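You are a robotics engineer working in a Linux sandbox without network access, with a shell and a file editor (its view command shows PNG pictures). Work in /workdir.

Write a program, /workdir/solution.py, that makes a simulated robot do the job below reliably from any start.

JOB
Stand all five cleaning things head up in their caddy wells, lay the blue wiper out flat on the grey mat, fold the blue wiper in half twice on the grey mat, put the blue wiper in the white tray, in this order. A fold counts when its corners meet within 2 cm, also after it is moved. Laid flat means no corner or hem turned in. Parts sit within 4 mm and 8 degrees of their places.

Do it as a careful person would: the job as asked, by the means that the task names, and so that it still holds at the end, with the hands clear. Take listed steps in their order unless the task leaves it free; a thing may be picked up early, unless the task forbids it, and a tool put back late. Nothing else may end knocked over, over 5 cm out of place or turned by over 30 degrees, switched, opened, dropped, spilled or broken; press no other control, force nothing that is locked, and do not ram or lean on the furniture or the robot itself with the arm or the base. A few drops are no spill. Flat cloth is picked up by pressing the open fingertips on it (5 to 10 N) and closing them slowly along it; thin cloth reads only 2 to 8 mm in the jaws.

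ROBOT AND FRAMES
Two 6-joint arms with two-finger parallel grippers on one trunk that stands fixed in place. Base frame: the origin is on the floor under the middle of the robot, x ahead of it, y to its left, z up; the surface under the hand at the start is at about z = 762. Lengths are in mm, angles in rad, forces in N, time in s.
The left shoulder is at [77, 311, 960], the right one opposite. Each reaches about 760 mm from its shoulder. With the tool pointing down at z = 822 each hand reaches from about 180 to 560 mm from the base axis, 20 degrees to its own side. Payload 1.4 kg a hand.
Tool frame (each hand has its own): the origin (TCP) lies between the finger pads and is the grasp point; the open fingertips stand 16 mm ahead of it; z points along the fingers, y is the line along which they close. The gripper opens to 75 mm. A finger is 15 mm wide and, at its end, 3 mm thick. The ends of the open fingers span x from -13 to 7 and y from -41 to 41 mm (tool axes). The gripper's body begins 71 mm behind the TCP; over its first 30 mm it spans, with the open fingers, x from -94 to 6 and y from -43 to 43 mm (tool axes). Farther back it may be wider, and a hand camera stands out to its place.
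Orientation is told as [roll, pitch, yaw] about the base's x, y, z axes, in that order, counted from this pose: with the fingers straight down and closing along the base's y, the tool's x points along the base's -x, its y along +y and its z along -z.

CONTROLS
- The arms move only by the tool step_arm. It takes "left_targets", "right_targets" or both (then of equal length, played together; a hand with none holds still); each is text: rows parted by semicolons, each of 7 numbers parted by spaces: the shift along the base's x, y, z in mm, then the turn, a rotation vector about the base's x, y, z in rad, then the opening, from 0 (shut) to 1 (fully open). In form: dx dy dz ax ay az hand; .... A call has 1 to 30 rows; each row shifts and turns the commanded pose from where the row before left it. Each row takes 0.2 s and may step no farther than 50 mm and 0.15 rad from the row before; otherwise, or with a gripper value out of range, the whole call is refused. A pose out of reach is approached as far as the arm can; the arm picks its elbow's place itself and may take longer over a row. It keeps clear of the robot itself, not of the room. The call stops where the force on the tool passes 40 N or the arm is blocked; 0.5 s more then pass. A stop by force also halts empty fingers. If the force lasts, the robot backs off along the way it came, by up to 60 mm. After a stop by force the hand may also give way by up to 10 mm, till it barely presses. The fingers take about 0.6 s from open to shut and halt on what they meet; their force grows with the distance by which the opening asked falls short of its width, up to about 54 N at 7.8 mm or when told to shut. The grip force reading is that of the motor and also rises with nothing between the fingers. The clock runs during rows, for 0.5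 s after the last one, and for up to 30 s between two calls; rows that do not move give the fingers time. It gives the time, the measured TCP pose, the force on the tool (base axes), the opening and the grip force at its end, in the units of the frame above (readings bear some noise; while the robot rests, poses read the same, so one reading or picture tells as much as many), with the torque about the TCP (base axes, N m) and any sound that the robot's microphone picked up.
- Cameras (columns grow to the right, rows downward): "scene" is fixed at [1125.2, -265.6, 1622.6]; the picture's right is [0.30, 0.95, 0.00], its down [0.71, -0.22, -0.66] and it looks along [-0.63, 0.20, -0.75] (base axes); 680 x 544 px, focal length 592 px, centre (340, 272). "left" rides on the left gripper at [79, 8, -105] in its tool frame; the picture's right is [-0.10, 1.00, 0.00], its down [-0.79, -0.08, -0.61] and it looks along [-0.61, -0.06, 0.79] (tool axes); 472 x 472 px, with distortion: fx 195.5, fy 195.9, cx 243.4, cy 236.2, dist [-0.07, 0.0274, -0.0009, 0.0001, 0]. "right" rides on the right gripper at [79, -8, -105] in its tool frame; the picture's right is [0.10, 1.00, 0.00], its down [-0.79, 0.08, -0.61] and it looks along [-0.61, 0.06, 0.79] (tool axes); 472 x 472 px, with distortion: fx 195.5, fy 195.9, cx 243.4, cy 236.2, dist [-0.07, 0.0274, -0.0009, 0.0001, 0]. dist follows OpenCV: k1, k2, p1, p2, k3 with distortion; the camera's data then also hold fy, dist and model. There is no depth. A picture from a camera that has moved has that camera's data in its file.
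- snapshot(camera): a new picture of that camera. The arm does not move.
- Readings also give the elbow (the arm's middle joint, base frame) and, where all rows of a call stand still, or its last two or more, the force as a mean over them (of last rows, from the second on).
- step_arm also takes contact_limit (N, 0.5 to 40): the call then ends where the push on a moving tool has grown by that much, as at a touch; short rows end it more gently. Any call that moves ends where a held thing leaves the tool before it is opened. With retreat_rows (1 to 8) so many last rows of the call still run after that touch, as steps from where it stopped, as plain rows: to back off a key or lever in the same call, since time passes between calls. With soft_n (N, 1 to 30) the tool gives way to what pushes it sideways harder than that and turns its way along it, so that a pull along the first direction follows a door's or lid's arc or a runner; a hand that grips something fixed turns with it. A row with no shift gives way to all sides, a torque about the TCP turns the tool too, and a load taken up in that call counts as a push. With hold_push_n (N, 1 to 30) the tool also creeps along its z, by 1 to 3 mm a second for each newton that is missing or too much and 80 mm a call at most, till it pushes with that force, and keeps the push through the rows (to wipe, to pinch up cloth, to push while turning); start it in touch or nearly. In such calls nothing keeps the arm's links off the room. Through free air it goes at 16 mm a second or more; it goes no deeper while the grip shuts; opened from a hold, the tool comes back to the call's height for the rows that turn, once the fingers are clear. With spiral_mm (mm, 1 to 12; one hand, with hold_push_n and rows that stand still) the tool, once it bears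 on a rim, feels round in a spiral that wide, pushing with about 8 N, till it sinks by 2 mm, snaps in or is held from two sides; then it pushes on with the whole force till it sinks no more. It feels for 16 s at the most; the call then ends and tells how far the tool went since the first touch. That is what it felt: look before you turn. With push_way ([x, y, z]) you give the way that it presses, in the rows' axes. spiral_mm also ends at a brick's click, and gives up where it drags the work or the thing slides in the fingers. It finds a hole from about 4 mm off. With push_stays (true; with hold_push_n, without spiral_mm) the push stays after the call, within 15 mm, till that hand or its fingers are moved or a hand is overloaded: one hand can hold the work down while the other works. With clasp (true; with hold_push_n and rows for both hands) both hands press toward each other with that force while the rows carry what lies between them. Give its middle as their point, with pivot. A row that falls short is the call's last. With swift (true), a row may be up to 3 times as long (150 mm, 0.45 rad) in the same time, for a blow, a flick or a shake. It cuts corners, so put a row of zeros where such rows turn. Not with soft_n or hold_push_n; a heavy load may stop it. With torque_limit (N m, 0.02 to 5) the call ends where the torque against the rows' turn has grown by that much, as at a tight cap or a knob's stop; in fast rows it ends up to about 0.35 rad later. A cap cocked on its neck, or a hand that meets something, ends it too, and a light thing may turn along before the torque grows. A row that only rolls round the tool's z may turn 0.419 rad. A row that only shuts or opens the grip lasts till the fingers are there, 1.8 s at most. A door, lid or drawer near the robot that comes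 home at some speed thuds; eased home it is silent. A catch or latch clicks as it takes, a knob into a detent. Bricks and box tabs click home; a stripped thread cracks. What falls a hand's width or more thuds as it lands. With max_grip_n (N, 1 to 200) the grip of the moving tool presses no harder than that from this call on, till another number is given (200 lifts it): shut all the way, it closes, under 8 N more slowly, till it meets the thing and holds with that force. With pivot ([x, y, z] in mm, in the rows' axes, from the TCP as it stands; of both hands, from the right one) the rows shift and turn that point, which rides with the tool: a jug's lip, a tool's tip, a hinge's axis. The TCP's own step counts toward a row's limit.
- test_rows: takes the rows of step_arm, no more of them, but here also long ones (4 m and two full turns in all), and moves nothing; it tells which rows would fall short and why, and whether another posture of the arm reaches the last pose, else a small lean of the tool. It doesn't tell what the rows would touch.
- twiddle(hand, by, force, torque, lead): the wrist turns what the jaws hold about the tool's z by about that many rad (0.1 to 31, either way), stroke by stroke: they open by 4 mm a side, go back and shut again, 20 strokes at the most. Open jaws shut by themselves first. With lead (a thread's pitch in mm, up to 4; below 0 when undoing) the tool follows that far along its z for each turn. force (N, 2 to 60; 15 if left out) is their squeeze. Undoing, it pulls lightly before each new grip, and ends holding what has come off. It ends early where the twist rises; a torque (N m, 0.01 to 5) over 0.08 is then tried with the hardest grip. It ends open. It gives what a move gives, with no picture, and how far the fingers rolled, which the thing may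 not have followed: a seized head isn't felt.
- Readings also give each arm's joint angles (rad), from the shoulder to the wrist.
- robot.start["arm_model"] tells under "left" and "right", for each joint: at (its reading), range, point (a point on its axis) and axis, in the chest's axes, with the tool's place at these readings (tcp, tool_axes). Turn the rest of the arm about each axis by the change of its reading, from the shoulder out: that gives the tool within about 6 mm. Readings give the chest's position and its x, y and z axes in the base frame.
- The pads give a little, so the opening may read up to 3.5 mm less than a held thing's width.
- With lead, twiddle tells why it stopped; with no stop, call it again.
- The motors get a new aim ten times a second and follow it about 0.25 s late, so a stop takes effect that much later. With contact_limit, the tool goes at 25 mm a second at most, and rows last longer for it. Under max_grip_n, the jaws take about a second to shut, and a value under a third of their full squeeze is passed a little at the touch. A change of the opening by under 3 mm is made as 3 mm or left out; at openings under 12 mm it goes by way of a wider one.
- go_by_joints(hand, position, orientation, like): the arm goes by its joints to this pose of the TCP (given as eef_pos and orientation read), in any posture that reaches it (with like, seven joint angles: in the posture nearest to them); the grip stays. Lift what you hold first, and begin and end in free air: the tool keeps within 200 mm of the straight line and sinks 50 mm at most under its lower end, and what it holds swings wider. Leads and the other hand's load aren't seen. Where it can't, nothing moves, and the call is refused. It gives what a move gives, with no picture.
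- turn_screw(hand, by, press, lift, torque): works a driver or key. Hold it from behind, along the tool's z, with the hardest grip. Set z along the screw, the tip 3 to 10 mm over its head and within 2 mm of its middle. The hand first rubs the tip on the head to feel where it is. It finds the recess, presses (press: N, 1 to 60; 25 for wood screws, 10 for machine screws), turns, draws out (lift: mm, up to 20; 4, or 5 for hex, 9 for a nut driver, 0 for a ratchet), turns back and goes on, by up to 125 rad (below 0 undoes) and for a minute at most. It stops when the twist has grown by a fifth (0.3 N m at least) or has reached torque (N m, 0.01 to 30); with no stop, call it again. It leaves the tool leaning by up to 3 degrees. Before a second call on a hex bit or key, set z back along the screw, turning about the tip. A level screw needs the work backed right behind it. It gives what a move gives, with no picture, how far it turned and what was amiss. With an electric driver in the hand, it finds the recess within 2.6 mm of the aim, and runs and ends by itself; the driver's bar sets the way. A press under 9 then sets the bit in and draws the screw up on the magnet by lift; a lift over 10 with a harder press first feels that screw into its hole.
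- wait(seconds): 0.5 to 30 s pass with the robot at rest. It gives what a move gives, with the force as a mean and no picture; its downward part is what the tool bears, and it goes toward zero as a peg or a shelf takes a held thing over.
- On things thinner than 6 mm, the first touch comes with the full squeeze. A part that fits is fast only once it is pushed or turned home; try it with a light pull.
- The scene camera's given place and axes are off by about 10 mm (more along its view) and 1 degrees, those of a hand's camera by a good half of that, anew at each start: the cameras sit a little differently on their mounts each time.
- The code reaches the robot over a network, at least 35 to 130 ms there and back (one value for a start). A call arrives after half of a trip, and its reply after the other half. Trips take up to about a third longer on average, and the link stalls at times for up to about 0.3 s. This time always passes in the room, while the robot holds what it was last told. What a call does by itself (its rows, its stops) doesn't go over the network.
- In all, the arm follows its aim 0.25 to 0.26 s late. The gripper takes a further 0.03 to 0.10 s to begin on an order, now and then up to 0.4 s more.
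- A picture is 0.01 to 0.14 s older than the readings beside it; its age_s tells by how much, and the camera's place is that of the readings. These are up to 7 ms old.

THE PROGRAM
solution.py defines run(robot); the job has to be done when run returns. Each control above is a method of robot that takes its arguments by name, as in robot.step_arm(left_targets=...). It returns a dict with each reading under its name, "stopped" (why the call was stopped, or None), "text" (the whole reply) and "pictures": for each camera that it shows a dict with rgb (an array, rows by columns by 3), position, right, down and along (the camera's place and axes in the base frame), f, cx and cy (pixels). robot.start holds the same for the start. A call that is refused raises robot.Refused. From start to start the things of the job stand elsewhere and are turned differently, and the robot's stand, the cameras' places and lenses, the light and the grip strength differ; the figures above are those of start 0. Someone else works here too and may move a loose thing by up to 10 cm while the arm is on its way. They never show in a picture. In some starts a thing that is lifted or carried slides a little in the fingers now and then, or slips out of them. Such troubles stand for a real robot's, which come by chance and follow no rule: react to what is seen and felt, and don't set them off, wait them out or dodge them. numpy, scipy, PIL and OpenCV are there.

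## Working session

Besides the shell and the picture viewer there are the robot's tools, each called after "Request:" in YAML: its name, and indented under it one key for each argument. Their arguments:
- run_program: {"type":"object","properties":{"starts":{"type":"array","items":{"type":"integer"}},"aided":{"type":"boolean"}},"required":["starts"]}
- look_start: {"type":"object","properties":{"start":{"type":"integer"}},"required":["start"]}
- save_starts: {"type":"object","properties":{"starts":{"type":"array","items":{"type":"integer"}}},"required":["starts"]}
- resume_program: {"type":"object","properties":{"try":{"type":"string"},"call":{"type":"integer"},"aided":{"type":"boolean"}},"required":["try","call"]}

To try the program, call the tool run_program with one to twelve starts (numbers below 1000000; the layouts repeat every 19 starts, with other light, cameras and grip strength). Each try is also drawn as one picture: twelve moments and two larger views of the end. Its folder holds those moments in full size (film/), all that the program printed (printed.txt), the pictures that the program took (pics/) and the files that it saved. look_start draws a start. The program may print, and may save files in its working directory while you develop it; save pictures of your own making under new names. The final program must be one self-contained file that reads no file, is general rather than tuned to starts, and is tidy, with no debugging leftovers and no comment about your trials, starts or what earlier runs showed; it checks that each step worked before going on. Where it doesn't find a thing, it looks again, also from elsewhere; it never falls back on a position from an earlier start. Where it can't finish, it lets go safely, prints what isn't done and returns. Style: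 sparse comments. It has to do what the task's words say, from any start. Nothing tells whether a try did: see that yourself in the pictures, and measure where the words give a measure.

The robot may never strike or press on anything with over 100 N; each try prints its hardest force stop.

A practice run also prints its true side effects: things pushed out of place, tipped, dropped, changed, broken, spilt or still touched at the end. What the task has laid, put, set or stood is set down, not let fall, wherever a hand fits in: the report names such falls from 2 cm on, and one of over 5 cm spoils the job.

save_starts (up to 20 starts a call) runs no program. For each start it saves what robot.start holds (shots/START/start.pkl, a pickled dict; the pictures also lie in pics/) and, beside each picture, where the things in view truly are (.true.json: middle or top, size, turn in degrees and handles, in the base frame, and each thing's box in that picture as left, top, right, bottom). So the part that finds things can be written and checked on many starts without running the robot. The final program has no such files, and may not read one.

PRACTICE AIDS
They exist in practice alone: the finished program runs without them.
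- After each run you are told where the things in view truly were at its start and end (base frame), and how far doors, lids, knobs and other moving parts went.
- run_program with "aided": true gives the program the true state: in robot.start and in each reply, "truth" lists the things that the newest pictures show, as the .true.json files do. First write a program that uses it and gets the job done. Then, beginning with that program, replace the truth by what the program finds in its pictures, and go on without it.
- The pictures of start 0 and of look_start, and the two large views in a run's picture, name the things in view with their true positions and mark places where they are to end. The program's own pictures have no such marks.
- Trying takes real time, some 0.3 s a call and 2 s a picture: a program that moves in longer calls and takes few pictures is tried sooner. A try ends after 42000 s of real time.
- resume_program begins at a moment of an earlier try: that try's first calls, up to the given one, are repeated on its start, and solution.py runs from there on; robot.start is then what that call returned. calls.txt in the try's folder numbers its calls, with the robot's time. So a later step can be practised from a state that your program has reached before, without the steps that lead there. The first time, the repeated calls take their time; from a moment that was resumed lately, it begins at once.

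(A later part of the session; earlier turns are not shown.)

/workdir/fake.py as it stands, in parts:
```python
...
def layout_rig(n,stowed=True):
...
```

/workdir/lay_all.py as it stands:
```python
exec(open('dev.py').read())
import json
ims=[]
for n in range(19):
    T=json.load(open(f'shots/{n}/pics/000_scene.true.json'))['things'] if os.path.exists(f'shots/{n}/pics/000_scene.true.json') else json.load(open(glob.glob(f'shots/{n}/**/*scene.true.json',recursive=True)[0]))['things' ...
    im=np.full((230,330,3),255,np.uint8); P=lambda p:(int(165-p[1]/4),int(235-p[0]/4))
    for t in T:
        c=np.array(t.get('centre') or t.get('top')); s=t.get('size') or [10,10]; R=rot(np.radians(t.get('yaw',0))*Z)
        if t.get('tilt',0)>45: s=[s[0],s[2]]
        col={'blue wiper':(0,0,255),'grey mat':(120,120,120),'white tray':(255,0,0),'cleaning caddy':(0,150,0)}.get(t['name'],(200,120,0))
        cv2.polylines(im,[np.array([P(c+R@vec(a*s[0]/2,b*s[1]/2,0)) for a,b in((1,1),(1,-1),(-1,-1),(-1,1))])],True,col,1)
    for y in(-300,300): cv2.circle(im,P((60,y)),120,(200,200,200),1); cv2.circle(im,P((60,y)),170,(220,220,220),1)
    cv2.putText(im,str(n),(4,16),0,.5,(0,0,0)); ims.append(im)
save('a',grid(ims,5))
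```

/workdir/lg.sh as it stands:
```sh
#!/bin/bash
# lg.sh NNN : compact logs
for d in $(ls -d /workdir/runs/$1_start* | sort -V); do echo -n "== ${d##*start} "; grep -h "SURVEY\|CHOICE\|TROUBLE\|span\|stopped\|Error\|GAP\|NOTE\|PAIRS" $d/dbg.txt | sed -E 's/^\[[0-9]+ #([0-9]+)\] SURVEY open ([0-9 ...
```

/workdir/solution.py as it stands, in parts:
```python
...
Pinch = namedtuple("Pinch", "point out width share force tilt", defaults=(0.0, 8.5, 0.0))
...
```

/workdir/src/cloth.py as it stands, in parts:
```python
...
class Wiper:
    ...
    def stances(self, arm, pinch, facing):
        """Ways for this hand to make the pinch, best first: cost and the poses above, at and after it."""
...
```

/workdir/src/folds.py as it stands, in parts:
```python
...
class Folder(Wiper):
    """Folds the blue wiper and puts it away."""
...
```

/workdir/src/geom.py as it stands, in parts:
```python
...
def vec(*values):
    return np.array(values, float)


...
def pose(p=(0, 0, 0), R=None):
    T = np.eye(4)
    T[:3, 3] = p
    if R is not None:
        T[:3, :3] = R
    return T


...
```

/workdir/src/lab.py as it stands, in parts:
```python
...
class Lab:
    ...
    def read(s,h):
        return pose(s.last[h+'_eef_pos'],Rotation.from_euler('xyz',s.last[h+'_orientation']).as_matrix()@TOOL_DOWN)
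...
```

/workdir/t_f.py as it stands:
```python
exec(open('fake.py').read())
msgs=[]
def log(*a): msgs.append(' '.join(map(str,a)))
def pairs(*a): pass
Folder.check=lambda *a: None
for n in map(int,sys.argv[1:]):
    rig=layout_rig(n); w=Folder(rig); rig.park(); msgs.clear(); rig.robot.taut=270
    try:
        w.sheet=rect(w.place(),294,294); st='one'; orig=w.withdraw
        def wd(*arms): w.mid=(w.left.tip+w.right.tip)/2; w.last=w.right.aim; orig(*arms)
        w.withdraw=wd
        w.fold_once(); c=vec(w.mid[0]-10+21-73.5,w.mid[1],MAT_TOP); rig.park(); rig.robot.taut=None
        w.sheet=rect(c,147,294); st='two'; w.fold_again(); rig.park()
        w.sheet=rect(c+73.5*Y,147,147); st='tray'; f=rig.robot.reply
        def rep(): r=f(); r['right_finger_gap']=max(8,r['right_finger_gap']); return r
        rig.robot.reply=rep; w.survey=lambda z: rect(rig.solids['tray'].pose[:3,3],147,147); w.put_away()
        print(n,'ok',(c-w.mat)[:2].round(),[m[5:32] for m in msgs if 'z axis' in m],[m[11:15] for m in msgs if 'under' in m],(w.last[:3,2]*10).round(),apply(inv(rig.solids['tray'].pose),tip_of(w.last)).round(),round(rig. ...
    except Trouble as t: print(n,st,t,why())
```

```bash
cd /workdir && sed -n 1,260p src/cloth.py
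```

```text
SIDE = 294.0
# The fingertips close along `out`; with a share of 1 only the finger on that side travels.
# They stop pressing down when the gap has shrunk to `rest`.
Pinch = namedtuple("Pinch", "point out width share force tilt rest", defaults=(0.0, 8.5, 0.0, 0.0))


def upright(yaw):
    return tool_pose((0, 0, 0), yaw)


def yaw_of(T):
    return bearing(level(T[:3, 1])) - np.pi / 2


class Wiper:
    """Handles the blue wiper and lays it out flat."""

    def __init__(self, rig):
        self.rig, self.left, self.right = rig, rig.left, rig.right
        self.mat = rig.mat.pose[:3, 3]
        self.sideways = {arm: -arm.sign * np.pi / 2 for arm in (self.right, self.left)}
        self.sheet, self.holds, self.doubled = None, {}, False
        self.random, self.doubt = np.random.default_rng(0), 0

    def survey(self, z=MAT_TOP):
        self.rig.park()
        STATE["tag"] = "survey"  #DBG
        self.sheet = Sheet(self.rig.look("scene"), [body for name, body in self.rig.solids.items() if name != "tray"], z)
        report(self)  #DBG
        return self.sheet

    def stances(self, arm, pinch, facing):
        """Ways for this hand to make the pinch, best first: cost and the poses above, at and after it."""
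        found = []
        yaws = bearing(pinch.out) + vec(-1, 1) * np.pi / 2
        for yaw in yaws if facing is None else yaws[np.cos(yaws - facing) > 0]:
            for lean in (0, 0.1, -0.1, 0.2, -0.2, 0.3, -0.3, 0.4, -0.4, 0.5, 0.6, 0.7):
                T = at_tip(pinch.point, rot(pinch.tilt * np.cross(Z, pinch.out)) @ tool_pose((0, 0, 0), yaw, lean, yaw)[:3, :3])
                poses = np.array([shifted(T, 65 * Z), T, shifted(T, -pinch.out * pinch.share * pinch.width / 2)])
                if arm.reaches(poses, 0.08).all() and arm.reaches(arm.pushing(T, -pinch.force * Z), 0) and room(arm.balls(poses, pinch.width), self.rig.solids.values()).min() > 8:
                    found.append((abs(lean) + 0.1 * abs(arm.joints_for(T)[5]), poses))
        return sorted(found, key=lambda stance: stance[0])

    def choose(self, pinches, yaws=None):
        options = [[(cost, arm, poses) for cost, poses in self.stances(arm, pinch, (yaws or {}).get(arm))] for arm, pinch in pinches.items()]
        holding = [arm.balls([arm.aim]) for arm in self.holds if arm not in pinches]
        for choice in sorted(itertools.product(*options), key=lambda choice: sum(option[0] for option in choice)):
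            balls = [arm.balls(poses, 45) for _, arm, poses in choice] + holding
            if len(balls) == 1 or apart(*balls).min() > 15:
                return {arm: poses for _, arm, poses in choice}
        return None

    def approach(self, aim, arms, yaws):
        """Brings the hands over the places that aim(sheet) names, and corrects these by a look from there."""
        rig, wanted = self.rig, lambda: {arm: pinch for arm, pinch in aim(self.sheet).items() if arm in arms}
        for arm in rig.arms.values():
            if arm not in arms and arm not in self.holds:
                rig.park(arm)
        pinches = wanted()
        poses = self.choose(pinches, yaws)
        for _ in range(3):
            if not poses:
                raise Trouble("the hands can't get at the blue wiper")
            for arm, pinch in pinches.items():
                rig.travel(arm, poses[arm][0], pinch.width / 75)
            STATE["tag"] = "hover"  #DBG
            for arm, pinch in pinches.items():
                self.sheet.refine(rig.learn(arm), pinch.point)
            planned, pinches = pinches, wanted()
            log("refined", [pinches[arm].point - planned[arm].point for arm in pinches])  #DBG
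            poses = self.choose(pinches, {arm: yaw_of(poses[arm][1]) for arm in poses})
            if poses and all(norm(pinches[arm].point - planned[arm].point) < 25 for arm in pinches):
                return pinches, poses
        raise Trouble("the blue wiper isn't where it was seen")

    def take(self, aim, yaws=None):
        arms = list(aim(self.sheet))
        for harder in range(3):
            pinches, poses = self.approach(aim, arms, yaws)
            self.pinch({arm: pinch._replace(force=pinch.force + harder) for arm, pinch in pinches.items()}, poses)
            arms = [arm for arm in arms if arm.gap < 0.5]
            if not arms:
                return
            for arm in arms:
                del self.holds[arm]
        raise Trouble("the fingers don't get hold of the blue wiper")

    def lower(self, goals, height=12):
        """Comes down to just over the poses; gives how far each hand has to aim aside to get there."""
        above = {arm: shifted(goal, height * Z) for arm, goal in goals.items()}
        self.rig.move(above, 20)
        self.rig.settle(above, 2.0, 2)
        return {arm: level(tip_of(arm.aim) - tip_of(above[arm])) for arm in goals}

    def gather(self, pinches, poses):
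        """Presses the fingertips on the cloth and closes them along it, so that it rises between them."""
        rig, lags = self.rig, self.lower({arm: poses[arm][1] for arm in poses})
        count = max(5 if pinch.rest else 7 for pinch in pinches.values())
        # Rows without any shift would wait for the fingers.
        pushes = {arm: [shifted(arm.pushing(T, -pinch.force * Z), lags[arm] - k % 2 * 0.2 * Z)
                        for k, T in enumerate([poses[arm][1], *between(*poses[arm][1:], count)])] for arm, pinch in pinches.items()}
        rig.move({arm: [shifted(poses[arm][1], lags[arm]), pushes[arm][0]] for arm in poses}, 8)
        STATE["tag"] = "pressed"; [(rig.look(arm.side), log("pressed", arm.side, arm.tip - pinches[arm].point, arm.force)) for arm in poses]  #DBG
        for rows in (count, 4, 2):
            closing = {arm: np.linspace(arm.opening, pinches[arm].rest / 75, rows + 1)[1:] for arm in poses}
            if rig.play({arm: path[-rows:] for arm, path in pushes.items()}, closing):
                break
        eased = {arm: shifted(poses[arm][2], lags[arm] + 7 * Z) for arm in poses if pinches[arm].rest}
        if eased:
            STATE["tag"] = "tent"; [rig.look(arm.side) for arm in poses]  #DBG
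            rig.move(eased, 10)

    def pinch(self, pinches, poses):
        self.gather(pinches, poses)
        self.holds.update({arm: (pinches[arm], poses[arm][2]) for arm in poses})
        self.rig.grip({arm: 0.0 for arm in poses}, 3 if any(arm.opening for arm in poses) else 1)
        self.rig.move({arm: shifted(poses[arm][2], 25 * Z) for arm in poses}, 12)
        STATE["tag"] = "lifted"; [(self.rig.look(arm.side), log("lifted", arm.side, "GAP", arm.gap)) for arm in poses]  #DBG

    def check_holds(self):
        if any(arm.gap < 0.5 for arm in self.holds):
            raise Trouble("the fingers don't hold the blue wiper")

    def route(self, goals, speed=20, square=False, starts=None):
        return {arm: leaned(arm, path, square) for arm, path in self.rig.plan(goals, speed, starts).items()}

    def carry(self, goals, speed=20, square=False):
        paths = self.route(goals, speed, square)
        if not self.rig.allows(paths, -4):
            raise Trouble("there is no room to carry the blue wiper")
        for _ in range(3):
            finished = self.rig.play(paths)
            self.check_holds()
            if finished:
                return
            if max(norm(arm.force) for arm in paths) > 25:
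                break
            done = sum(np.linalg.norm(tip_of(path) - arm.tip, axis=1) for arm, path in paths.items()).argmin()
            paths = {arm: path[done:] for arm, path in paths.items()}
        raise Trouble("the arms were stopped with the blue wiper")

    def first_allowed(self, options, square=False, margin=10):
        """The first of these lists of poses that the arms can follow."""
        for goals in options:
            if self.rig.allows(self.route(goals, 45, square, {arm: poses[0] for arm, poses in goals.items()}), margin):
                return goals
        raise Trouble("there is no room to lay the blue wiper down")

    def unpinch(self):
        """Opens the fingers along the surface, which draws the pleat between them flat again."""
        rig, paths, openings = self.rig, {}, {}
        for arm in self.holds:
            pinch, taken = self.holds[arm]
            out = unit(level(arm.aim[:3, :3] @ taken[:3, :3].T @ pinch.out))
            down = shifted(arm.aim, (pinch.point[2] - tip_of(arm.aim)[2]) * Z)
            paths[arm] = [arm.pushing(shifted(down, out * pinch.share * pinch.width * k / 16), -4 * Z) for k in (0, 0, *range(9))]
            openings[arm] = np.r_[0, 0, np.linspace(0, pinch.width / 75, 9)]
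        rig.play(paths, openings)
        STATE["tag"] = "opened"; [rig.look(arm.side) for arm in paths]  #DBG
        self.withdraw(*paths)

    def withdraw(self, *arms):
        openings = {arm: np.maximum(arm.opening, (0, 0, 0.3, 0.6)) for arm in arms}
        self.rig.play({arm: leaned(arm, between(arm.aim, shifted(arm.aim, 60 * Z), 4)) for arm in arms}, openings)
        for arm in arms:
            del self.holds[arm]

    def let_go(self):
        """Leaves the wiper to one hand, which lays it down over the mat."""
        rig, arms = self.rig, sorted(self.holds, key=lambda arm: (arm.gap > 0.5, -arm.sign))
        for arm in arms:
            if arm is arms[-1] and arm.gap > 0.5 and arm.tip[2] > MAT_TOP + 40:
                spots = (vec(0, -30, max(arm.tip[2] - MAT_TOP, 200)), vec(-20, 60, 60), vec(-30, 130, 12))
                rig.play(self.route({arm: [at_tip(self.place() + spot * vec(1, arm.sign, 1), upright(0)) for spot in spots]}, 25))
            rig.grip({arm: 0.5}, 3)
            rig.play(self.route({arm: shifted(arm.aim, vec(0, 30 * arm.sign, 50))}, 15))
            del self.holds[arm]
            rig.park(arm)

    def tighten(self, square, slack=14):
        """Moves the hands apart until the cloth between them is taut; gives their distance."""
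        for _ in range(14):
            way = unit(level(self.left.tip - self.right.tip))
            self.carry({arm: shifted(arm.aim, way * arm.sign * 8) for arm in self.holds}, square=square)
            span = norm(self.left.tip - self.right.tip)
            if norm(tip_of(self.left.aim) - tip_of(self.right.aim)) - span > slack:
                break
        log("span %.0f" % span, self.left.force, self.right.force)  #DBG
        return span

    @staticmethod
    def along_edge(sheet, corner, turn):
        """A pinch on the edge, a little way counter-clockwise from a corner."""
        along = unit(sheet.ring[(corner.index + 45) % len(sheet.ring)] - corner.point)
        inward = np.cross(Z, along)
        return Pinch(sheet.edge_point(corner.point + 75 * along, -inward) + (16 + 18 * abs(turn)) * inward, rot(turn * Z) @ -along, 54)

    def hang_up(self, top):
        """Lifts the wiper high with the right hand, by its edge, so that no corner is crushed."""
        arm = self.right
        tips = sorted(self.sheet.corners, key=lambda corner: 25 * corner.angle - corner.point[1] + self.random.normal(0, self.doubt))
        for tip, turn in itertools.product(tips, (0, -0.2, 0.2, -0.4, 0.4, -0.6, -0.8)):
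            # The broad sides of the fingers face away from the heap, or they would clamp its folds.
            yaws = {arm: bearing(np.cross(Z, self.along_edge(self.sheet, tip, turn).out))}
            if all(self.choose({arm: self.along_edge(self.sheet, tip, turn + more)}, yaws) for more in (-0.12, 0.12)):
                break
        judge(self, "drag%.1f" % turn, tip.point)  #DBG
        self.take(lambda sheet: {arm: self.along_edge(sheet, sheet.corner_near(tip.point), turn)}, yaws)
        halfway = at_tip((arm.tip + top) / 2 + 80 * Z, upright(wrap(yaw_of(arm.aim)) / 2))
        self.carry({arm: [shifted(arm.aim, 100 * Z), halfway, at_tip(top, upright(-0.5))]}, 30)

    def hanging(self, view, centre):
        """The hanging wiper's picture, cast on an upright plane through this point; and that plane's level axis."""
        across = unit(np.cross(centre - view.eye, Z))
        heights, runs = np.arange(MAT_TOP + 40, self.right.tip[2] - 90, 2.0), np.arange(-130, 131, 2.0)
        grid = level(centre) + heights[:, None, None] * Z + runs[:, None] * across
        labels, count = ndimage.label(view.evidence(grid, "wiper")[0] > 0.5)
        if not count:
            raise Trouble("the hanging wiper isn't in sight")
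        return grid[labels == 1 + np.bincount(labels.ravel())[1:].argmax()], across

    def lowest(self, views, guess):
        """Where the views' rays through the wiper's lowest point meet, and by how much they miss."""
        rays = []
        for view in views:
            points = self.hanging(view, guess)[0]
            rays.append(unit(points[points[:, 2] < points[:, 2].min() + 5].mean(0) - view.eye))
        asides = [np.eye(3) - np.outer(ray, ray) for ray in rays]
        tip = np.linalg.solve(sum(asides) + 0.003 * np.eye(3), sum(aside @ view.eye for aside, view in zip(asides, views)) + 0.003 * guess)
        return tip, max(norm(aside @ (tip - view.eye)) for aside, view in zip(asides, views))

    def section(self, views, point):
        """The middle, the length and the heading of the wiper's level section near this point."""
        axes, ends = [], []
        for view in views:
            points, across = self.hanging(view, point)
            runs = (points[np.abs(points[:, 2] - point[2]) < 4] - point) @ across
            if not len(runs):
                raise Trouble("the hanging wiper isn't in sight")
            axes.append(across[:2])
            ends.append((runs.min(), runs.max()))
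        middle = np.linalg.lstsq(np.r_[axes, 0.2 * np.eye(2)], np.r_[np.mean(ends, 1), 0, 0], rcond=None)[0]
        widths = np.ptp(ends, axis=1)
        chords = [(length, way) for length in range(50, 101, 10) for way in np.arange(-2.7, 0.4, 0.1)]
        length, way = min(chords, key=lambda chord: norm(np.hypot(chord[0] * (axes @ heading(chord[1])[:2]), 22) - widths) + abs(chord[0] - 75) / 5)
        log("NOTE section", widths.round(), middle.round(), length, round(way, 1))  #DBG
        return point + vec(*middle, 0), length, way

    def catch(self):
        """Takes the hanging wiper in the left hand, by its edge just above the lowest corner."""
        rig, arm, views, tip = self.rig, self.left, [], self.right.tip - 300 * Z
        facing = lambda point, way, back: at_tip(point - back * heading(way), tool_pose((0, 0, 0), way, 1.4, way)[:3, :3])
        STATE["tag"] = "air"  #DBG
        for way in (-1.7, -0.5, -1.1):
            rig.travel(arm, facing(tip + 60 * Z, way, 125), 1.0)
            rig.wait(0.5)
            views.append(rig.look(arm.side))
            tip, miss = self.lowest(views, tip)
        rig.look("scene"); log("NOTE tip", (tip - self.right.tip).round(), "miss %.0f" % miss, (own_corners(rig) - tip).round().astype(int).tolist())  #DBG
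        middle, length, way = self.section(views, tip + 48 * Z)
```

```bash
cd /workdir && sed -n 260,501p src/cloth.py; cat dev.py lg2.sh
```

```text
        middle, length, way = self.section(views, tip + 48 * Z)
        edge = middle - (length / 2 - 20) * heading(way)
        way = np.clip(way, -1.7, -0.6)
        rig.travel(arm, facing(edge, way, 70))
        rig.settle({arm: facing(edge, way, 70)}, 3, 1)
        rig.move({arm: shifted(arm.aim, 70 * heading(way))}, 14)
        rig.look(arm.side)  #DBG
        rig.grip({arm: 0.0}, 6)
        rig.look(arm.side); log("NOTE caught", arm.gap, (own_corners(rig) - arm.tip).round().astype(int).tolist() if rig.look("scene") else "")  #DBG
        if arm.gap > 0.5:
            self.holds[arm] = None
        return arm in self.holds

    def lay(self, way, yaws, square, aside=(0, 0)):
        """Hangs the wiper taut between the hands and draws it down on the mat, going ahead (1) or back (-1)."""
        def poses(spots, span):
            splays = [np.interp(spot[2] - MAT_TOP, (40, 250), (0, 0.25)) for spot in spots]
            return {arm: [at_tip(spot + arm.sign * span / 2 * Y, rot(-arm.sign * splay * X) @ upright(yaws[arm])[:3, :3])
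                          for spot, splay in zip(spots, splays)] for arm in yaws}

        span, middle = norm(self.left.tip - self.right.tip), vec(400, self.mat[1] - 15, MAT_TOP)
        rises = (poses([middle + vec(dx, 0, z), middle + 320 * Z], span) for z in (200, 120) for dx in (0, 50, -50))
        rise = self.first_allowed(({arm: [arm.aim, shifted(arm.aim, 50 * Z), *path] for arm, path in rise.items()} for rise in rises), square, 0)
        self.carry(rise, 25, square)
        span = self.tighten(square)
        STATE["tag"] = "hang"; self.rig.look("scene")  #DBG
        shifts = ((0, 0), (15, 0), (-15, 0), (0, -15), (30, 0), (-30, 0), (-15, -25), (15, -25), (0, -50))
        steps = lambda drag: ((SIDE + drag, SIDE + 2), (SIDE + drag - 70, SIDE - 26), (drag - 10, 45), (drag - 45, 20), (0, 6))
        lays = self.first_allowed((poses([self.place(dx, dy) + vec(*aside, 0) + vec(way * (SIDE / 2 - 10 - back), 0, z) for back, z in steps(drag)], span)
                                   for drag in (100, 80, 60) for dx, dy in shifts), square, 5)
        self.carry(lays, 20, square)
        STATE["tag"] = "down"; self.rig.look("scene")  #DBG

    def place(self, dx=0, dy=0):
        """Where on the mat the wiper is to lie: within easy reach, and away from the caddy."""
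        caddy = self.rig.solids["caddy"]
        crowded = caddy.gap(self.mat + np.outer(np.linspace(-150, 150, 7), X) + vec(0, SIDE / 2, 10)).min() < 110
        return self.mat + vec(np.clip(430 - self.mat[0], -15, 15) + dx, (-28 if crowded else np.clip(-self.mat[1], -12, 12)) + dy, 0)

    def pair(self, first, second):
        """Pinches at two points that close along the line between them."""
        right, left = sorted((first, second), key=lambda point: point[1])
        share = np.clip((norm(left - right) - 165) / 45, 0, 1)
        return {self.right: Pinch(right, unit(right - left), 45, share), self.left: Pinch(left, unit(left - right), 45, share)}

    def at_hem(self, sheet, first, second):
        """Pinches on the edge between two corners, which follow each other counter-clockwise."""
        first, second = (sheet.corner_near(point).point for point in (first, second))
        along = unit(second - first)
        edges = [sheet.edge_point(point, np.cross(along, Z)) for point in (first + 31 * along, second - 31 * along)]
        return self.pair(*(edge + 11 * np.cross(Z, along) for edge in edges))

    def hems(self):
        """Pairs of corners that may be the ends of a clean hem, the likeliest first."""
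        sheet, found = self.sheet, []
        for a, b in itertools.permutations(sheet.corners, 2):
            along, edge = b.point - a.point, sheet.stretch(a.index, b.index)
            bulge = np.cross(edge - a.point, unit(along))[:, 2]
            if 230 < norm(along) < SIDE + 30 and len(edge) * sheet.CELL < 1.5 * norm(along) and abs(unit(along)[1]) > 0.4:
                cost = (abs(norm(along) - SIDE) / 40 + np.abs(np.r_[bulge[:30], bulge[-30:]]).max() / 15 + np.ptp(bulge) / 70
                        + sum(max(0, abs(corner.angle - 1.55) - 0.15) for corner in (a, b)) * 2 + 0.1 * (along[1] < 0))
                if self.doubled:
                    # The crease lies nearest, and a true corner has trailed farthest.
                    cost += (sheet.ring[:, 0].max() - max(a.point[0], b.point[0])) / 40 + 0.8 * (along[0] > 30) + 3 * (along[1] < 0)
                found.append((cost, a.point, b.point))
        return sorted(found, key=lambda hem: hem[0])

    def on_mat(self, margin=0):
        return (np.abs(apply(inv(self.rig.mat.pose), self.sheet.ring)[:, :2]) < MAT_HALF - margin).all()

    def nearer_first(self, point):
        return sorted(self.rig.arms.values(), key=lambda arm: -arm.sign * point[1])

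    def examine(self, corners):
        """Improves the outline round these corners by a close look at each."""
        rig = self.rig
        for corner in sorted(corners, key=lambda corner: -corner[0]):
            arm = self.nearer_first(corner)[0]
            far = corner[0] > self.sheet.middle[0]
            goals = (leaned(arm, at_tip(corner + vec(-20 if far else 75, 0, z), upright(0)))[0] for z in (60, 100, 140))
            goal = next((goal for goal in goals if room(arm.balls([goal], 75), rig.solids.values()).min() > 12), None)
            if goal is not None:
                if apart(arm.balls([goal], 75), rig.other(arm).balls([rig.other(arm).aim])).min() < 60:
                    rig.park(rig.other(arm))
                rig.travel(arm, goal, 1.0)
                STATE["tag"] = "examine"  #DBG
                self.sheet.refine(rig.learn(arm), corner, 130)

    def stance(self, pinch, arms):
        return next(((arm, stances[0][1]) for arm in arms if (stances := self.stances(arm, pinch, None))), (None, None))

    def iron(self, corner, out, reach):
        """Pins the cloth with one finger, sweeps a turned-up corner outward with the other and presses it down."""
        rig, width, tilt = self.rig, min(75, reach - 6), 0.15
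        pinch = Pinch(corner - (reach - width / 2 - 9) * out, out, width, 1 + 18 / width, 4, -tilt)
        arm, poses = self.stance(pinch, self.nearer_first(corner))
        if not arm:
            return
        _, end, begin = poses
        rig.park(rig.other(arm))
        rig.travel(arm, leaned(arm, shifted(begin, 65 * Z))[0], 0.0)
        STATE["tag"] = "hover"; rig.look(arm.side)  #DBG
        lag = self.lower({arm: begin}, 25)[arm]
        swept = shifted(end, width / 2 * tilt * Z)
        flat = at_tip(tip_of(end), rot((tilt + 0.03) * np.cross(Z, out)) @ end[:3, :3])
        pushes = [arm.pushing(T, -pinch.force * Z) for T in [begin, begin, *between(begin, swept, 8), *between(swept, flat, 3), flat, flat]]
        path = np.array([shifted(T, lag) for T in [*between(shifted(begin, 25 * Z), begin, 3), *pushes]])
        rig.play({arm: leaned(arm, path, True, 0.02)}, {arm: np.r_[[0] * 4, np.linspace(0, 1, 9), [1] * 5] * width / 75})
        STATE["tag"] = "opened"; rig.look(arm.side); log("ironed", arm.tip - tip_of(flat), arm.force)  #DBG
        rig.play(self.route({arm: shifted(arm.aim, 65 * Z)}, 15))

    def flaws(self):
        """How far the spread wiper is from flat: in size, along its hems, and at each corner as seen from two sides."""
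        blunt = self.sheet.misfit(SIDE, SIDE)[2]
        self.examine(self.sheet.quad())
        size, stray, closer = self.sheet.misfit(SIDE, SIDE)
        log("NOTE flaws", round(size), round(stray), blunt.round(), closer.round(), "true", miss_of(self))  #DBG
        return size, stray, np.sort([blunt, closer], 0)

    def across(self, sheet, share):
        """Pinches on the left and right hems, this share of the way from the near corners to the far ones."""
        corners, pinches = sheet.quad(), {}
        for arm, near, far in ((self.right, *corners[:2]), (self.left, *corners[:1:-1])):
            along = unit(far - near)
            out = arm.sign * np.cross(Z, along)
            pinches[arm] = Pinch(sheet.edge_point(near + share * (far - near), out) - 12 * out, along, 42)
        return pinches

    def abreast(self, yaws, spots, span, tilt=0.7):
        """Poses with the hands to the left and right of these spots, tilted ahead as they near the mat."""
        tilts = [np.interp(spot[2] - MAT_TOP, (30, 120), (tilt, 0)) for spot in spots]
        return {arm: [at_tip(spot + arm.sign * span / 2 * Y, rot(-tilt * Y) @ tool_pose((0, 0, 0), yaw, 0.3 * (yaws is self.sideways), yaw)[:3, :3])
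                      for spot, tilt in zip(spots, tilts)] for arm, yaw in yaws.items()}

    def lay_doubled(self, yaws, drop, way=-1):
        """Draws the hanging wiper taut and lays it down doubled along the line between the hands, going ahead (1) or back (-1)."""
        def lay(drag, end):
            steps = ((drop + drag, drop + 7), (drop + drag - 80, drop - 21), (drag - 35, 40), (drag - 70, 20), (0, 8))
            spots = np.array([end + vec(-way * back, 0, z) for back, z in steps])
            if slanting:
                # A corner hangs beyond each hand: the left one is trailed out sideways, the right one is kept off the mat.
                spots += [(0, 20, 0), (0, 20, 0), (0, 20, 25), (0, -5, 15), (0, -40, 3)]
            paths = self.abreast(yaws, spots, span, 0.7 if way < 0 else -0.4)
            paths[self.right] = [shifted(T, slanting * z * Z) for T, z in zip(paths[self.right], (0, 0, 25, 40, 52))]
            return {arm: [*path, shifted(path[-1], vec(10 * (way > 0), 45 * arm.sign, 7))] for arm, path in paths.items()}

        slanting, span = yaws is not self.sideways, self.tighten(False) + 5
        STATE["tag"] = "hang"; self.rig.look("scene")  #DBG
        x = max(self.mat[0] - 170, 315) if way < 0 else max(self.mat[0] - 120, 325) + drop
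        end = vec(x, min(self.place()[1], self.mat[1] - np.clip(self.mat[1] / 2, -12, 42 if way < 0 else 28)), MAT_TOP)
        shifts = itertools.product((110, 95, 80, 60), (0, 15, 30, 50), (0, 15, -10, 30, -30, 55, -55) if way < 0 else (0, -10, 15, 30))
        paths = self.first_allowed((lay(drag, end + vec(-way * dx, dy, 0)) for drag, dx, dy in shifts), False, 4)
        self.carry({arm: path[:-1] for arm, path in paths.items()}, 18)
        STATE["tag"] = "down"; self.rig.look("scene")  #DBG
        if slanting:
            self.rig.grip({self.right: 0.5}, 4)
        self.rig.play(self.route({arm: [arm.aim, path[-1]] for arm, path in paths.items()}, 8), {arm: max(0.2, arm.opening) for arm in paths})
        self.withdraw(*yaws)
        self.doubled = way < 0

    def lay_ridge(self, share, way=-1):
        self.take(lambda sheet: self.across(sheet, share), self.sideways)
        middle = level(self.left.tip + self.right.tip) / 2 + (MAT_TOP + share * SIDE + 10) * Z
        self.carry(self.abreast(self.sideways, [middle], norm(self.left.tip - self.right.tip)))
        self.lay_doubled(self.sideways, share * SIDE - 21, way)

    def lay_slanting(self):
        """Doubles the wiper along a line beside its diagonal, which leaves one whole hem bare."""
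        rig, left, right = self.rig, self.left, self.right
        top, yaws = vec(440, -150, MAT_TOP + 480), {right: -1.2, left: -np.pi / 2}
        self.hang_up(top)
        for spin in (-0.5, 0.5, -1.3, 1.3):
            self.carry({right: at_tip(top, upright(spin))}, 30)
            if self.catch():
                self.carry(self.abreast(yaws, [vec(440, self.mat[1] / 2 - 20, MAT_TOP + 290)], norm(left.tip - right.tip) - 20))
                return self.lay_doubled(yaws, 243)
            rig.play(self.route({left: shifted(left.aim, -110 * left.aim[:3, 2])}))
        raise Trouble("the left hand doesn't catch the blue wiper")

    def lay_square(self, limit):
        """Lays the wiper out by its best hem, if there is one that the hands can get at."""
        log("NOTE hems", [round(float(h[0]), 1) for h in self.hems()[:3]])  #DBG
        yaws = {self.right: 0.0, self.left: 0.0}
        for cost, first, second in self.hems():
            if cost < limit and self.choose(self.at_hem(self.sheet, first, second), yaws):
                judge(self, "hem", first, second)  #DBG
                self.take(lambda sheet: self.at_hem(sheet, first, second), yaws)
                self.doubled = False
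                self.lay(np.sign(second[1] - first[1]), yaws, True)
                self.unpinch()
                return True
        return False

    def tidy(self):
        """Irons curled corners; tells whether the wiper then lies flat, and whether a corner stays turned in."""
        for last in (False, True):
            size, stray, (least, most) = self.flaws()
            if last or most.max() < 8:
                break
            for corner, blunt in zip(self.sheet.quad(), most):
                if blunt >= 8:
                    self.iron(corner, unit(corner - self.sheet.middle), np.clip(2 * blunt + 15, 52, 81))
            self.survey()
        turned = least.max() > 8 or most.max() > 15
        return size < 13 and stray < 9 and not turned and self.on_mat(), turned

    def turn_over(self):
        """Brings the underside up, so that what was tucked under can be ironed."""
        self.lay_ridge(0.69)
        self.survey()
        corners = self.sheet.quad()
        self.examine(corners[1:3])
        for k, blunt in zip((1, 2), self.sheet.misfit(SIDE, 0.69 * SIDE)[2][1:3]):
            log("NOTE turned", k, round(blunt))  #DBG
            if blunt > 9:
                out = unit(unit(corners[k] - corners[k - 1]) + unit(corners[k] - corners[k + 1]))
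                self.iron(corners[k], out, np.clip(2 * blunt + 15, 52, 81))
        self.survey()
        self.lay_square(6)

    def spread(self):
        lays = 0
        for _ in range(8):
            try:
                sheet = self.survey()
                checkpoint(self.rig, "spread", doubled=self.doubled)  #DBG
                flat, turned = self.tidy() if max(sheet.misfit(SIDE, SIDE)[:2]) < 24 else (False, False)
                if flat:
                    return
                lays += 1
                if lays < 6 and turned and self.choose(self.across(self.sheet, 0.69), self.sideways):
                    self.turn_over()
                elif lays > 4 or sheet.area < (0.4 if self.doubled else 0.75) * SIDE ** 2 or not self.lay_square(2.6):
                    lays = 0
                    self.lay_slanting()
            except Trouble as trouble:
                log("TROUBLE", trouble, why())  #DBG
                self.doubled &= not self.holds
                self.let_go()
            self.doubt = 40
        self.survey()
        raise Trouble("the blue wiper could not be laid flat")
import pickle,sys,glob,os,json
for f in open('/workdir/parts.txt').read().split(): exec(open(f'/workdir/src/{f}.py').read())
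np.set_printoptions(precision=2,suppress=True,linewidth=170)
def save(name,im): cv2.imwrite('/workdir/v/'+name+'.png',np.ascontiguousarray(im[...,::-1]) if im.ndim==3 else im)
def grid(ims,nc):
    H=max(i.shape[0] for i in ims);W=max(i.shape[1] for i in ims); nr=(len(ims)+nc-1)//nc
    M=np.zeros((nr*H,nc*W,3),np.uint8)
    for k,im in enumerate(ims):
        if im.ndim==2: im=np.dstack([im]*3)
        M[k//nc*H:k//nc*H+im.shape[0],k%nc*W:k%nc*W+im.shape[1]]=im
    return M
def dots(im,px,col,s=1,r=1):
    for p in np.asarray(px).reshape(-1,2):
        if np.abs(p).max()<5000: cv2.circle(im,(int(round((p[0]+.5)*s-.5)),int(round((p[1]+.5)*s-.5))),r,col,-1)
def up(im,s): return cv2.resize(im,None,fx=s,fy=s,interpolation=cv2.INTER_CUBIC)
def truth_pose(t):
    n=t['name']; c=np.array(t['centre']); L=t['size'][2]; yaw=np.radians(t['yaw'])
    R=rot(yaw*Z)
    if t['tilt']>45: R=R@rot(np.pi/2*X)
    return pose(c-R[:,2]*L/2,R)
def tdict(tr): return {t['name'].replace('cleaning gel','gel'):t for t in tr}
def outline_im(v,bodies,s=3,reach=2,box=None,others=()):
    im=up(np.clip(v.image,0,255).astype(np.uint8),s); allp=[]
    for b in bodies:
        p=b.shape.outline(apply(inv(b.pose),v.eye))[0]; w=apply(b.pose,p); w=w[~hidden(w,v.eye,[x for x in (*bodies,*others) if x.shape.length>3])]
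        px=v.project(w); px=px[v.shows(px)]; allp.append(px); dots(im,px,(255,0,0),s)
        m=match_outline(v,b,reach,[x for x in (*bodies,*others) if x.shape.length>3])
        if m is not None: dots(im,m[1],(0,255,0),s)
    if box=='auto':
        a=np.concatenate(allp)
        if len(a): lo=np.maximum(a.min(0)-12,0).astype(int); hi=(a.max(0)+12).astype(int); im=im[lo[1]*s:hi[1]*s,lo[0]*s:hi[0]*s]
    return im
def load_run(d):
    D=pickle.load(open(d+'/log.pkl','rb'))
    files={}
    for f in sorted(glob.glob(d+'/pics/*.png')):
        b=os.path.basename(f)
        if not b.startswith('000'): files.setdefault(b[4:-4],[]).append(f)
    cnt={}
    for e in D['log']:
        cnt[e['cam']]=cnt.get(e['cam'],0)+1
    idx={c:len(files[c])-cnt[c] for c in cnt}
    for e in D['log']:
        e['file']=files[e['cam']][idx[e['cam']]]; idx[e['cam']]+=1
    return D
def view_of(e):
    v=View({**e['lens'],'rgb':cv2.imread(e['file'])[...,::-1]},e['gain']); v.pose=e['pose']; v.name=e['cam']; return v
def lines(im,px,col,s=1,closed=False,w=1):
    cv2.polylines(im,[np.round(((np.asarray(px)+.5)*s-.5)*16).astype(np.int32)],closed,col,w,cv2.LINE_AA,4)
def text(im,t,p=(3,14),col=(255,255,0),sc=0.45):
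    cv2.putText(im,str(t),(int(p[0]),int(p[1])),cv2.FONT_HERSHEY_SIMPLEX,sc,col,1,cv2.LINE_AA)
def fixed_of(D,p):
    c=np.array(next(t for t in D['start']['truth'] if t['name']=='grey mat')['top']); c[2]=MAT_TOP
    return apply(D['mat']@inv(pose(c)),p)
def top_view(v,centre,half=240,cell=1.0,z=763):
    a=np.arange(half,-half,-cell); P=np.zeros((len(a),len(a),3)); P[...,0]=centre[0]+a[:,None]; P[...,1]=centre[1]+a[None,:]; P[...,2]=z
    return np.clip(v.sample(v.project(P)),0,255).astype(np.uint8), (lambda p:(np.array(centre[:2])+half-np.asarray(p)[...,:2])[...,::-1]/cell)
def cloth_sheet(d,tags=None,top=True,cell=1.3,cams=('scene',)):
    D=load_run(d); ims=[]
    for e in D['log']:
        if e['cam'] not in cams or not e['tag'] or (tags and not any(e['tag'].startswith(t) for t in tags)): continue
        v=view_of(e); t=tdict(e['truth'] or []).get('blue wiper')
        if top: im,f=top_view(v,D['mat'][:3,3],cell=cell)
        else: im=np.clip(v.image,0,255).astype(np.uint8); f=v.project
        im=np.ascontiguousarray(im)
        if t:
            c=fixed_of(D,np.array(t['own_corners']))
            for k,p in enumerate(c):
                q=f(v.on_level(v.project(p),763)) if top else f(p); dots(im,q,(255,0,0),r=2); text(im,k,q+3,(255,60,60))
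        text(im,f"{d[5:]} #{e['n']} {e['tag']} "+(str(t['lies_open']) if t else '')); ims.append(im)
    return ims
#!/bin/bash
./lg.sh $1 | sed -E 's/tip \[[^]]*\] miss ([0-9]+) \[\[[^s]*section[^c]*caught ([0-9.]+) \[\[[^a-z]*/c\2 /g; s/ (r|l) reach [^|]*//g; s/\. +/ /g' | cut -c1-${2:-900}
```

```bash
cd /workdir && time python3 t_f.py 7 12; cat ed.py; cat src/sheet.py
```

```text
7 tray the hands can't get at the blue wiper r reach 0.24 22/23 j3 beam 100 room 100 alcohol dispenser apart 178
12 one there is no room to lay the blue wiper down r reach 0.26 6/10 j3 beam 55 room 42 tray; l reach 0.28 9/10 j3 beam 55 room -12 alcohol dispenser apart 119
import re
class Ed:
    def __init__(s,f): s.f='/workdir/src/'+f; s.s=open(s.f).read()
    def sub(s,a,b):
        assert s.s.count(a)==1,(s.s.count(a),a); s.s=s.s.replace(a,b)
    def method(s,name,new):
        m=re.search(r'(    @staticmethod\n)?    def %s\(.*?(?=\n    def |\n    @|\n\n\n|\Z)'%name,s.s,re.S); assert m,name
        rest=s.s[m.end():]; s.s=s.s[:m.start()]+(new.rstrip('\n')+('' if rest.startswith('\n\n') else '\n') if new else '')+(rest if new else rest[1:])
    def save(s): open(s.f,'w').write(s.s)
def crossing(first, second):
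    """Where two level lines, each a point and a direction, meet."""
    (p, u), (q, v) = first, second
    sine = np.cross(u, v)[2]
    return p + u * np.cross(q - p, v)[2] / (sine if abs(sine) > 1e-3 else 1e-3)


def line_through(points):
    ux, uy, x, y = cv2.fitLine(np.float32(points[:, :2]), cv2.DIST_HUBER, 2.0, 0.01, 0.01).ravel()
    return vec(x, y, MAT_TOP), vec(ux, uy, 0)


Corner = namedtuple("Corner", "index point inward angle")


class Sheet:
    """The wiper's outline as seen from above, pieced together from pictures."""

    CELL = 2.0
    GRID = np.stack(np.meshgrid(np.arange(140, 900, CELL), np.arange(-720, 520, CELL), [MAT_TOP], indexing="ij"), -1)[:, :, 0]

    def __init__(self, view, solids=(), z=MAT_TOP):
        self.z = z
        self.blue = view.evidence(self.GRID + (z + 1.5 - MAT_TOP) * Z, "wiper")[0]
        for solid in solids:
            self.blue[solid.gap(self.GRID + 5 * Z) < 5] = 0
        self.trace()

    def refine(self, view, centre, radius=90):
        """Takes a part of the outline from a closer picture; what stands up is cut back by both pictures."""
        near = np.linalg.norm((self.GRID - centre)[..., :2], axis=-1) < radius
        blue, shown = view.evidence(self.GRID[near] + (self.z + 1.5 - MAT_TOP) * Z, "wiper")
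        if shown[self.blue[near] > 0.5].any() and blue[shown & (self.blue[near] > 0.5)].mean() < 0.4:
            raise Trouble("the blue wiper isn't where it was seen")
        self.blue[near] = np.where(shown, np.minimum(blue, ndimage.maximum_filter(self.blue, 9)[near]), self.blue[near])
        self.trace()

    def trace(self):
        mask = cv2.morphologyEx(np.uint8(self.blue > 0.55), cv2.MORPH_OPEN, np.ones((2, 2), np.uint8), anchor=(0, 0))
        mask = np.roll(mask, (1, 1), (0, 1))
        contour = max(cv2.findContours(mask, cv2.RETR_EXTERNAL, cv2.CHAIN_APPROX_NONE)[0], key=cv2.contourArea, default=None)
        if contour is None or cv2.contourArea(contour) * self.CELL ** 2 < 4000:
            raise Trouble("the blue wiper isn't in sight")
        ring = ndimage.gaussian_filter1d(self.GRID[contour[:, 0, 1], contour[:, 0, 0]], 1.0, axis=0, mode="wrap")
        twice = np.cross(ring, np.roll(ring, -1, 0))[:, 2].sum()
        ring = np.concatenate([ring, ring[:1]])[::1 if twice > 0 else -1]
        run = np.r_[0, np.cumsum(np.linalg.norm(np.diff(ring, axis=0), axis=1))]
        self.ring = np.stack([np.interp(np.arange(0, run[-1], self.CELL), run, ring[:, k]) for k in range(3)], 1)
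        self.area = abs(twice) / 2 + run[-1] * self.CELL / 2
        self.box = np.c_[cv2.boxPoints(cv2.minAreaRect(np.float32(self.ring[:, :2]))), np.full(4, MAT_TOP)]
        self.middle = self.box.mean(0)
        self.corners = self.find_corners()

    def stretch(self, first, last):
        return self.ring[np.arange(first, first + (last - first) % len(self.ring) + 1) % len(self.ring)]

    def find_corners(self):
        before, after = (unit(np.roll(self.ring, k, 0) - self.ring) for k in (12, -12))
        angles = np.arctan2(np.cross(after, before)[:, 2], (after * before).sum(1)) % (2 * np.pi)
        corners = []
        for k in np.flatnonzero((angles == ndimage.minimum_filter1d(angles, 21, mode="wrap")) & (angles < 2.5)):
            point = crossing(line_through(self.stretch(k - 14, k - 3)), line_through(self.stretch(k + 3, k + 14)))
            corners.append(Corner(k, point if norm(point - self.ring[k]) < 7 else self.ring[k], unit(before[k] + after[k]), angles[k]))
        return corners

    def corner_near(self, point):
        return min(self.corners, key=lambda corner: norm(corner.point - point) + 15 * corner.angle)

    def edge_point(self, point, out):
        """The outermost place of the outline on a line through the point."""
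        aside = np.abs(np.cross(self.ring - point, out)[:, 2])
        reach = ((self.ring - point) @ out)[aside < max(6, aside.min() + 1)]
        return point + out * np.median(reach[reach > reach.max() - 8])

    def quad(self):
        """The corners at which the outline's sides would meet: near right, far right, far left, near left."""
        corners = self.box[np.argsort([bearing(corner - self.middle) for corner in self.box])]
        for reach in (40, 20):
            lines = []
            for a, b in zip(corners, np.roll(corners, -1, 0)):
                along, across = (self.ring - a) @ (b - a) / norm(b - a) ** 2, np.cross(self.ring - a, unit(b - a))[:, 2]
                side = self.ring[(np.abs(along - 0.5) < 0.42) & (np.abs(across) < reach)]
                lines.append(line_through(side) if len(side) > 20 else (a, unit(b - a)))
            corners = np.array([crossing(lines[k - 1], lines[k]) for k in range(4)])
        return corners

    def misfit(self, length, width):
        """By how many mm the outline departs from a rectangle: in its sides' lengths, in their course, and at each corner."""
        corners = self.quad()
        ends = np.roll(corners, -1, 0)
        sides = np.linalg.norm(ends - corners, axis=1)
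        size = min(np.abs(sides - np.tile(pair, 2)).max() for pair in ((length, width), (width, length)))
        gaps = np.linalg.norm(self.ring[:, None] - corners, axis=2)
        strays = np.abs([np.cross(self.ring - a, unit(b - a))[:, 2] for a, b in zip(corners, ends)]).min(0)
        return float(size), float(strays[gaps.min(1) > 30].max()), gaps.min(0)
real	0m6.143s
user	0m5.849s
sys	0m0.140s
```

```bash
cd /workdir && python3 lay_all.py; ls v | head -30; ls runs | tail -5; df -h . | tail -1
```

```text
a.png
a1.png
b.png
sc0.png
sc1.png
sc2.png
sc3.png
085_start7
086_start7
087_start7
088_start7
089_start7
/dev/vda        252G  2.2G   79G   3% /
```

View /workdir/v/a.png

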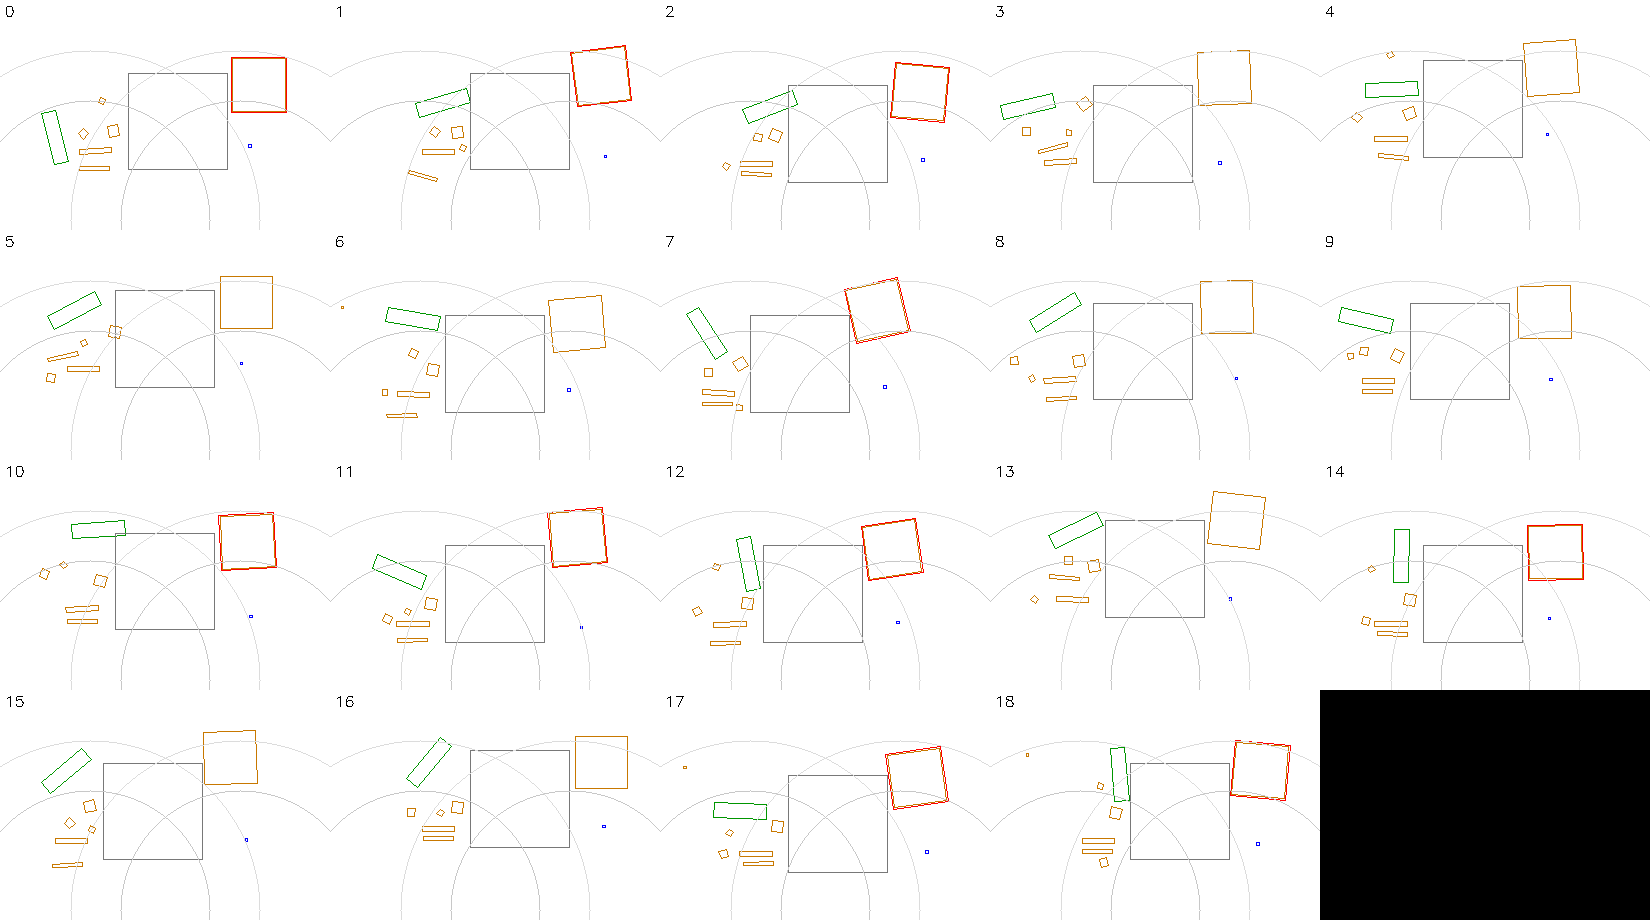

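```bash
cd /workdir && cat > /tmp/t.py <<'E'
exec(open('fake.py').read())
rig=layout_rig(7); w=Folder(rig); arm=rig.right; print(w.mat)
for x in (330,345,360,375):
  for y in (130,145,160,175):
    s=w.stances(arm,Pinch(vec(x,y,764),Y,66,force=9),0.0); print((x,y),[round(c,2) for c,_ in s],end=' ')
  print()
rig=layout_rig(12); print(rig.mat.pose[:3,3],{n:b.pose[:3,3] for n,b in rig.solids.items()})
for n in range(19): print(n,layout_rig(n).mat.pose[:2,3],end=' ')
E
python3 /tmp/t.py
```

```text
[405.  100.  761.2]
(330, 130) [np.float64(0.2), np.float64(0.3), np.float64(0.4)] (330, 145) [np.float64(0.3), np.float64(0.4)] (330, 160) [np.float64(0.4)] (330, 175) [] 
(345, 130) [np.float64(0.3), np.float64(0.4), np.float64(0.5)] (345, 145) [np.float64(0.4), np.float64(0.5)] (345, 160) [np.float64(0.5)] (345, 175) [] 
(360, 130) [np.float64(0.4), np.float64(0.5), np.float64(0.6), np.float64(0.7)] (360, 145) [np.float64(0.4), np.float64(0.5), np.float64(0.6), np.float64(0.7)] (360, 160) [np.float64(0.5), np.float64(0.6), np.float64(0.7)] (360, 175) [np.float64(0.6), np.float64(0.7)] 
(375, 130) [np.float64(0.39), np.float64(0.49), np.float64(0.6), np.float64(0.7), np.float64(0.8)] (375, 145) [np.float64(0.5), np.float64(0.6), np.float64(0.7), np.float64(0.8)] (375, 160) [np.float64(0.6), np.float64(0.7), np.float64(0.8)] (375, 175) [np.float64(0.7), np.float64(0.8)] 
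[405.   50.  761.2] {'tray': array([ 582., -269.,  760.]), 'caddy': array([523., 305., 760.]), 'alcohol dispenser': array([448.4, 290.5, 764. ]), 'swab tube': array([499.44, 300.42, 764.  ]), 'flux pen': array([536.74, 307.67, 764.  ]), 'board brush': array([570.12, 314.16, 764.  ]), 'gel bottle': array([607.42, 321.41, 764.  ])}
0 [455. -50.] 1 [ 455. -100.] 2 [405. -50.] 3 [405.  50.] 4 [505.  50.] 5 [505.   0.] 6 [405.   0.] 7 [405. 100.] 8 [455.  50.] 9 [455. 100.] 10 [455.   0.] 11 [405.   0.] 12 [405.  50.] 13 [505.   0.] 14 [405.  50.] 15 [455.  50.] 16 [ 505. -100.] 17 [405. -50.] 18 [ 455. -100.] 
```

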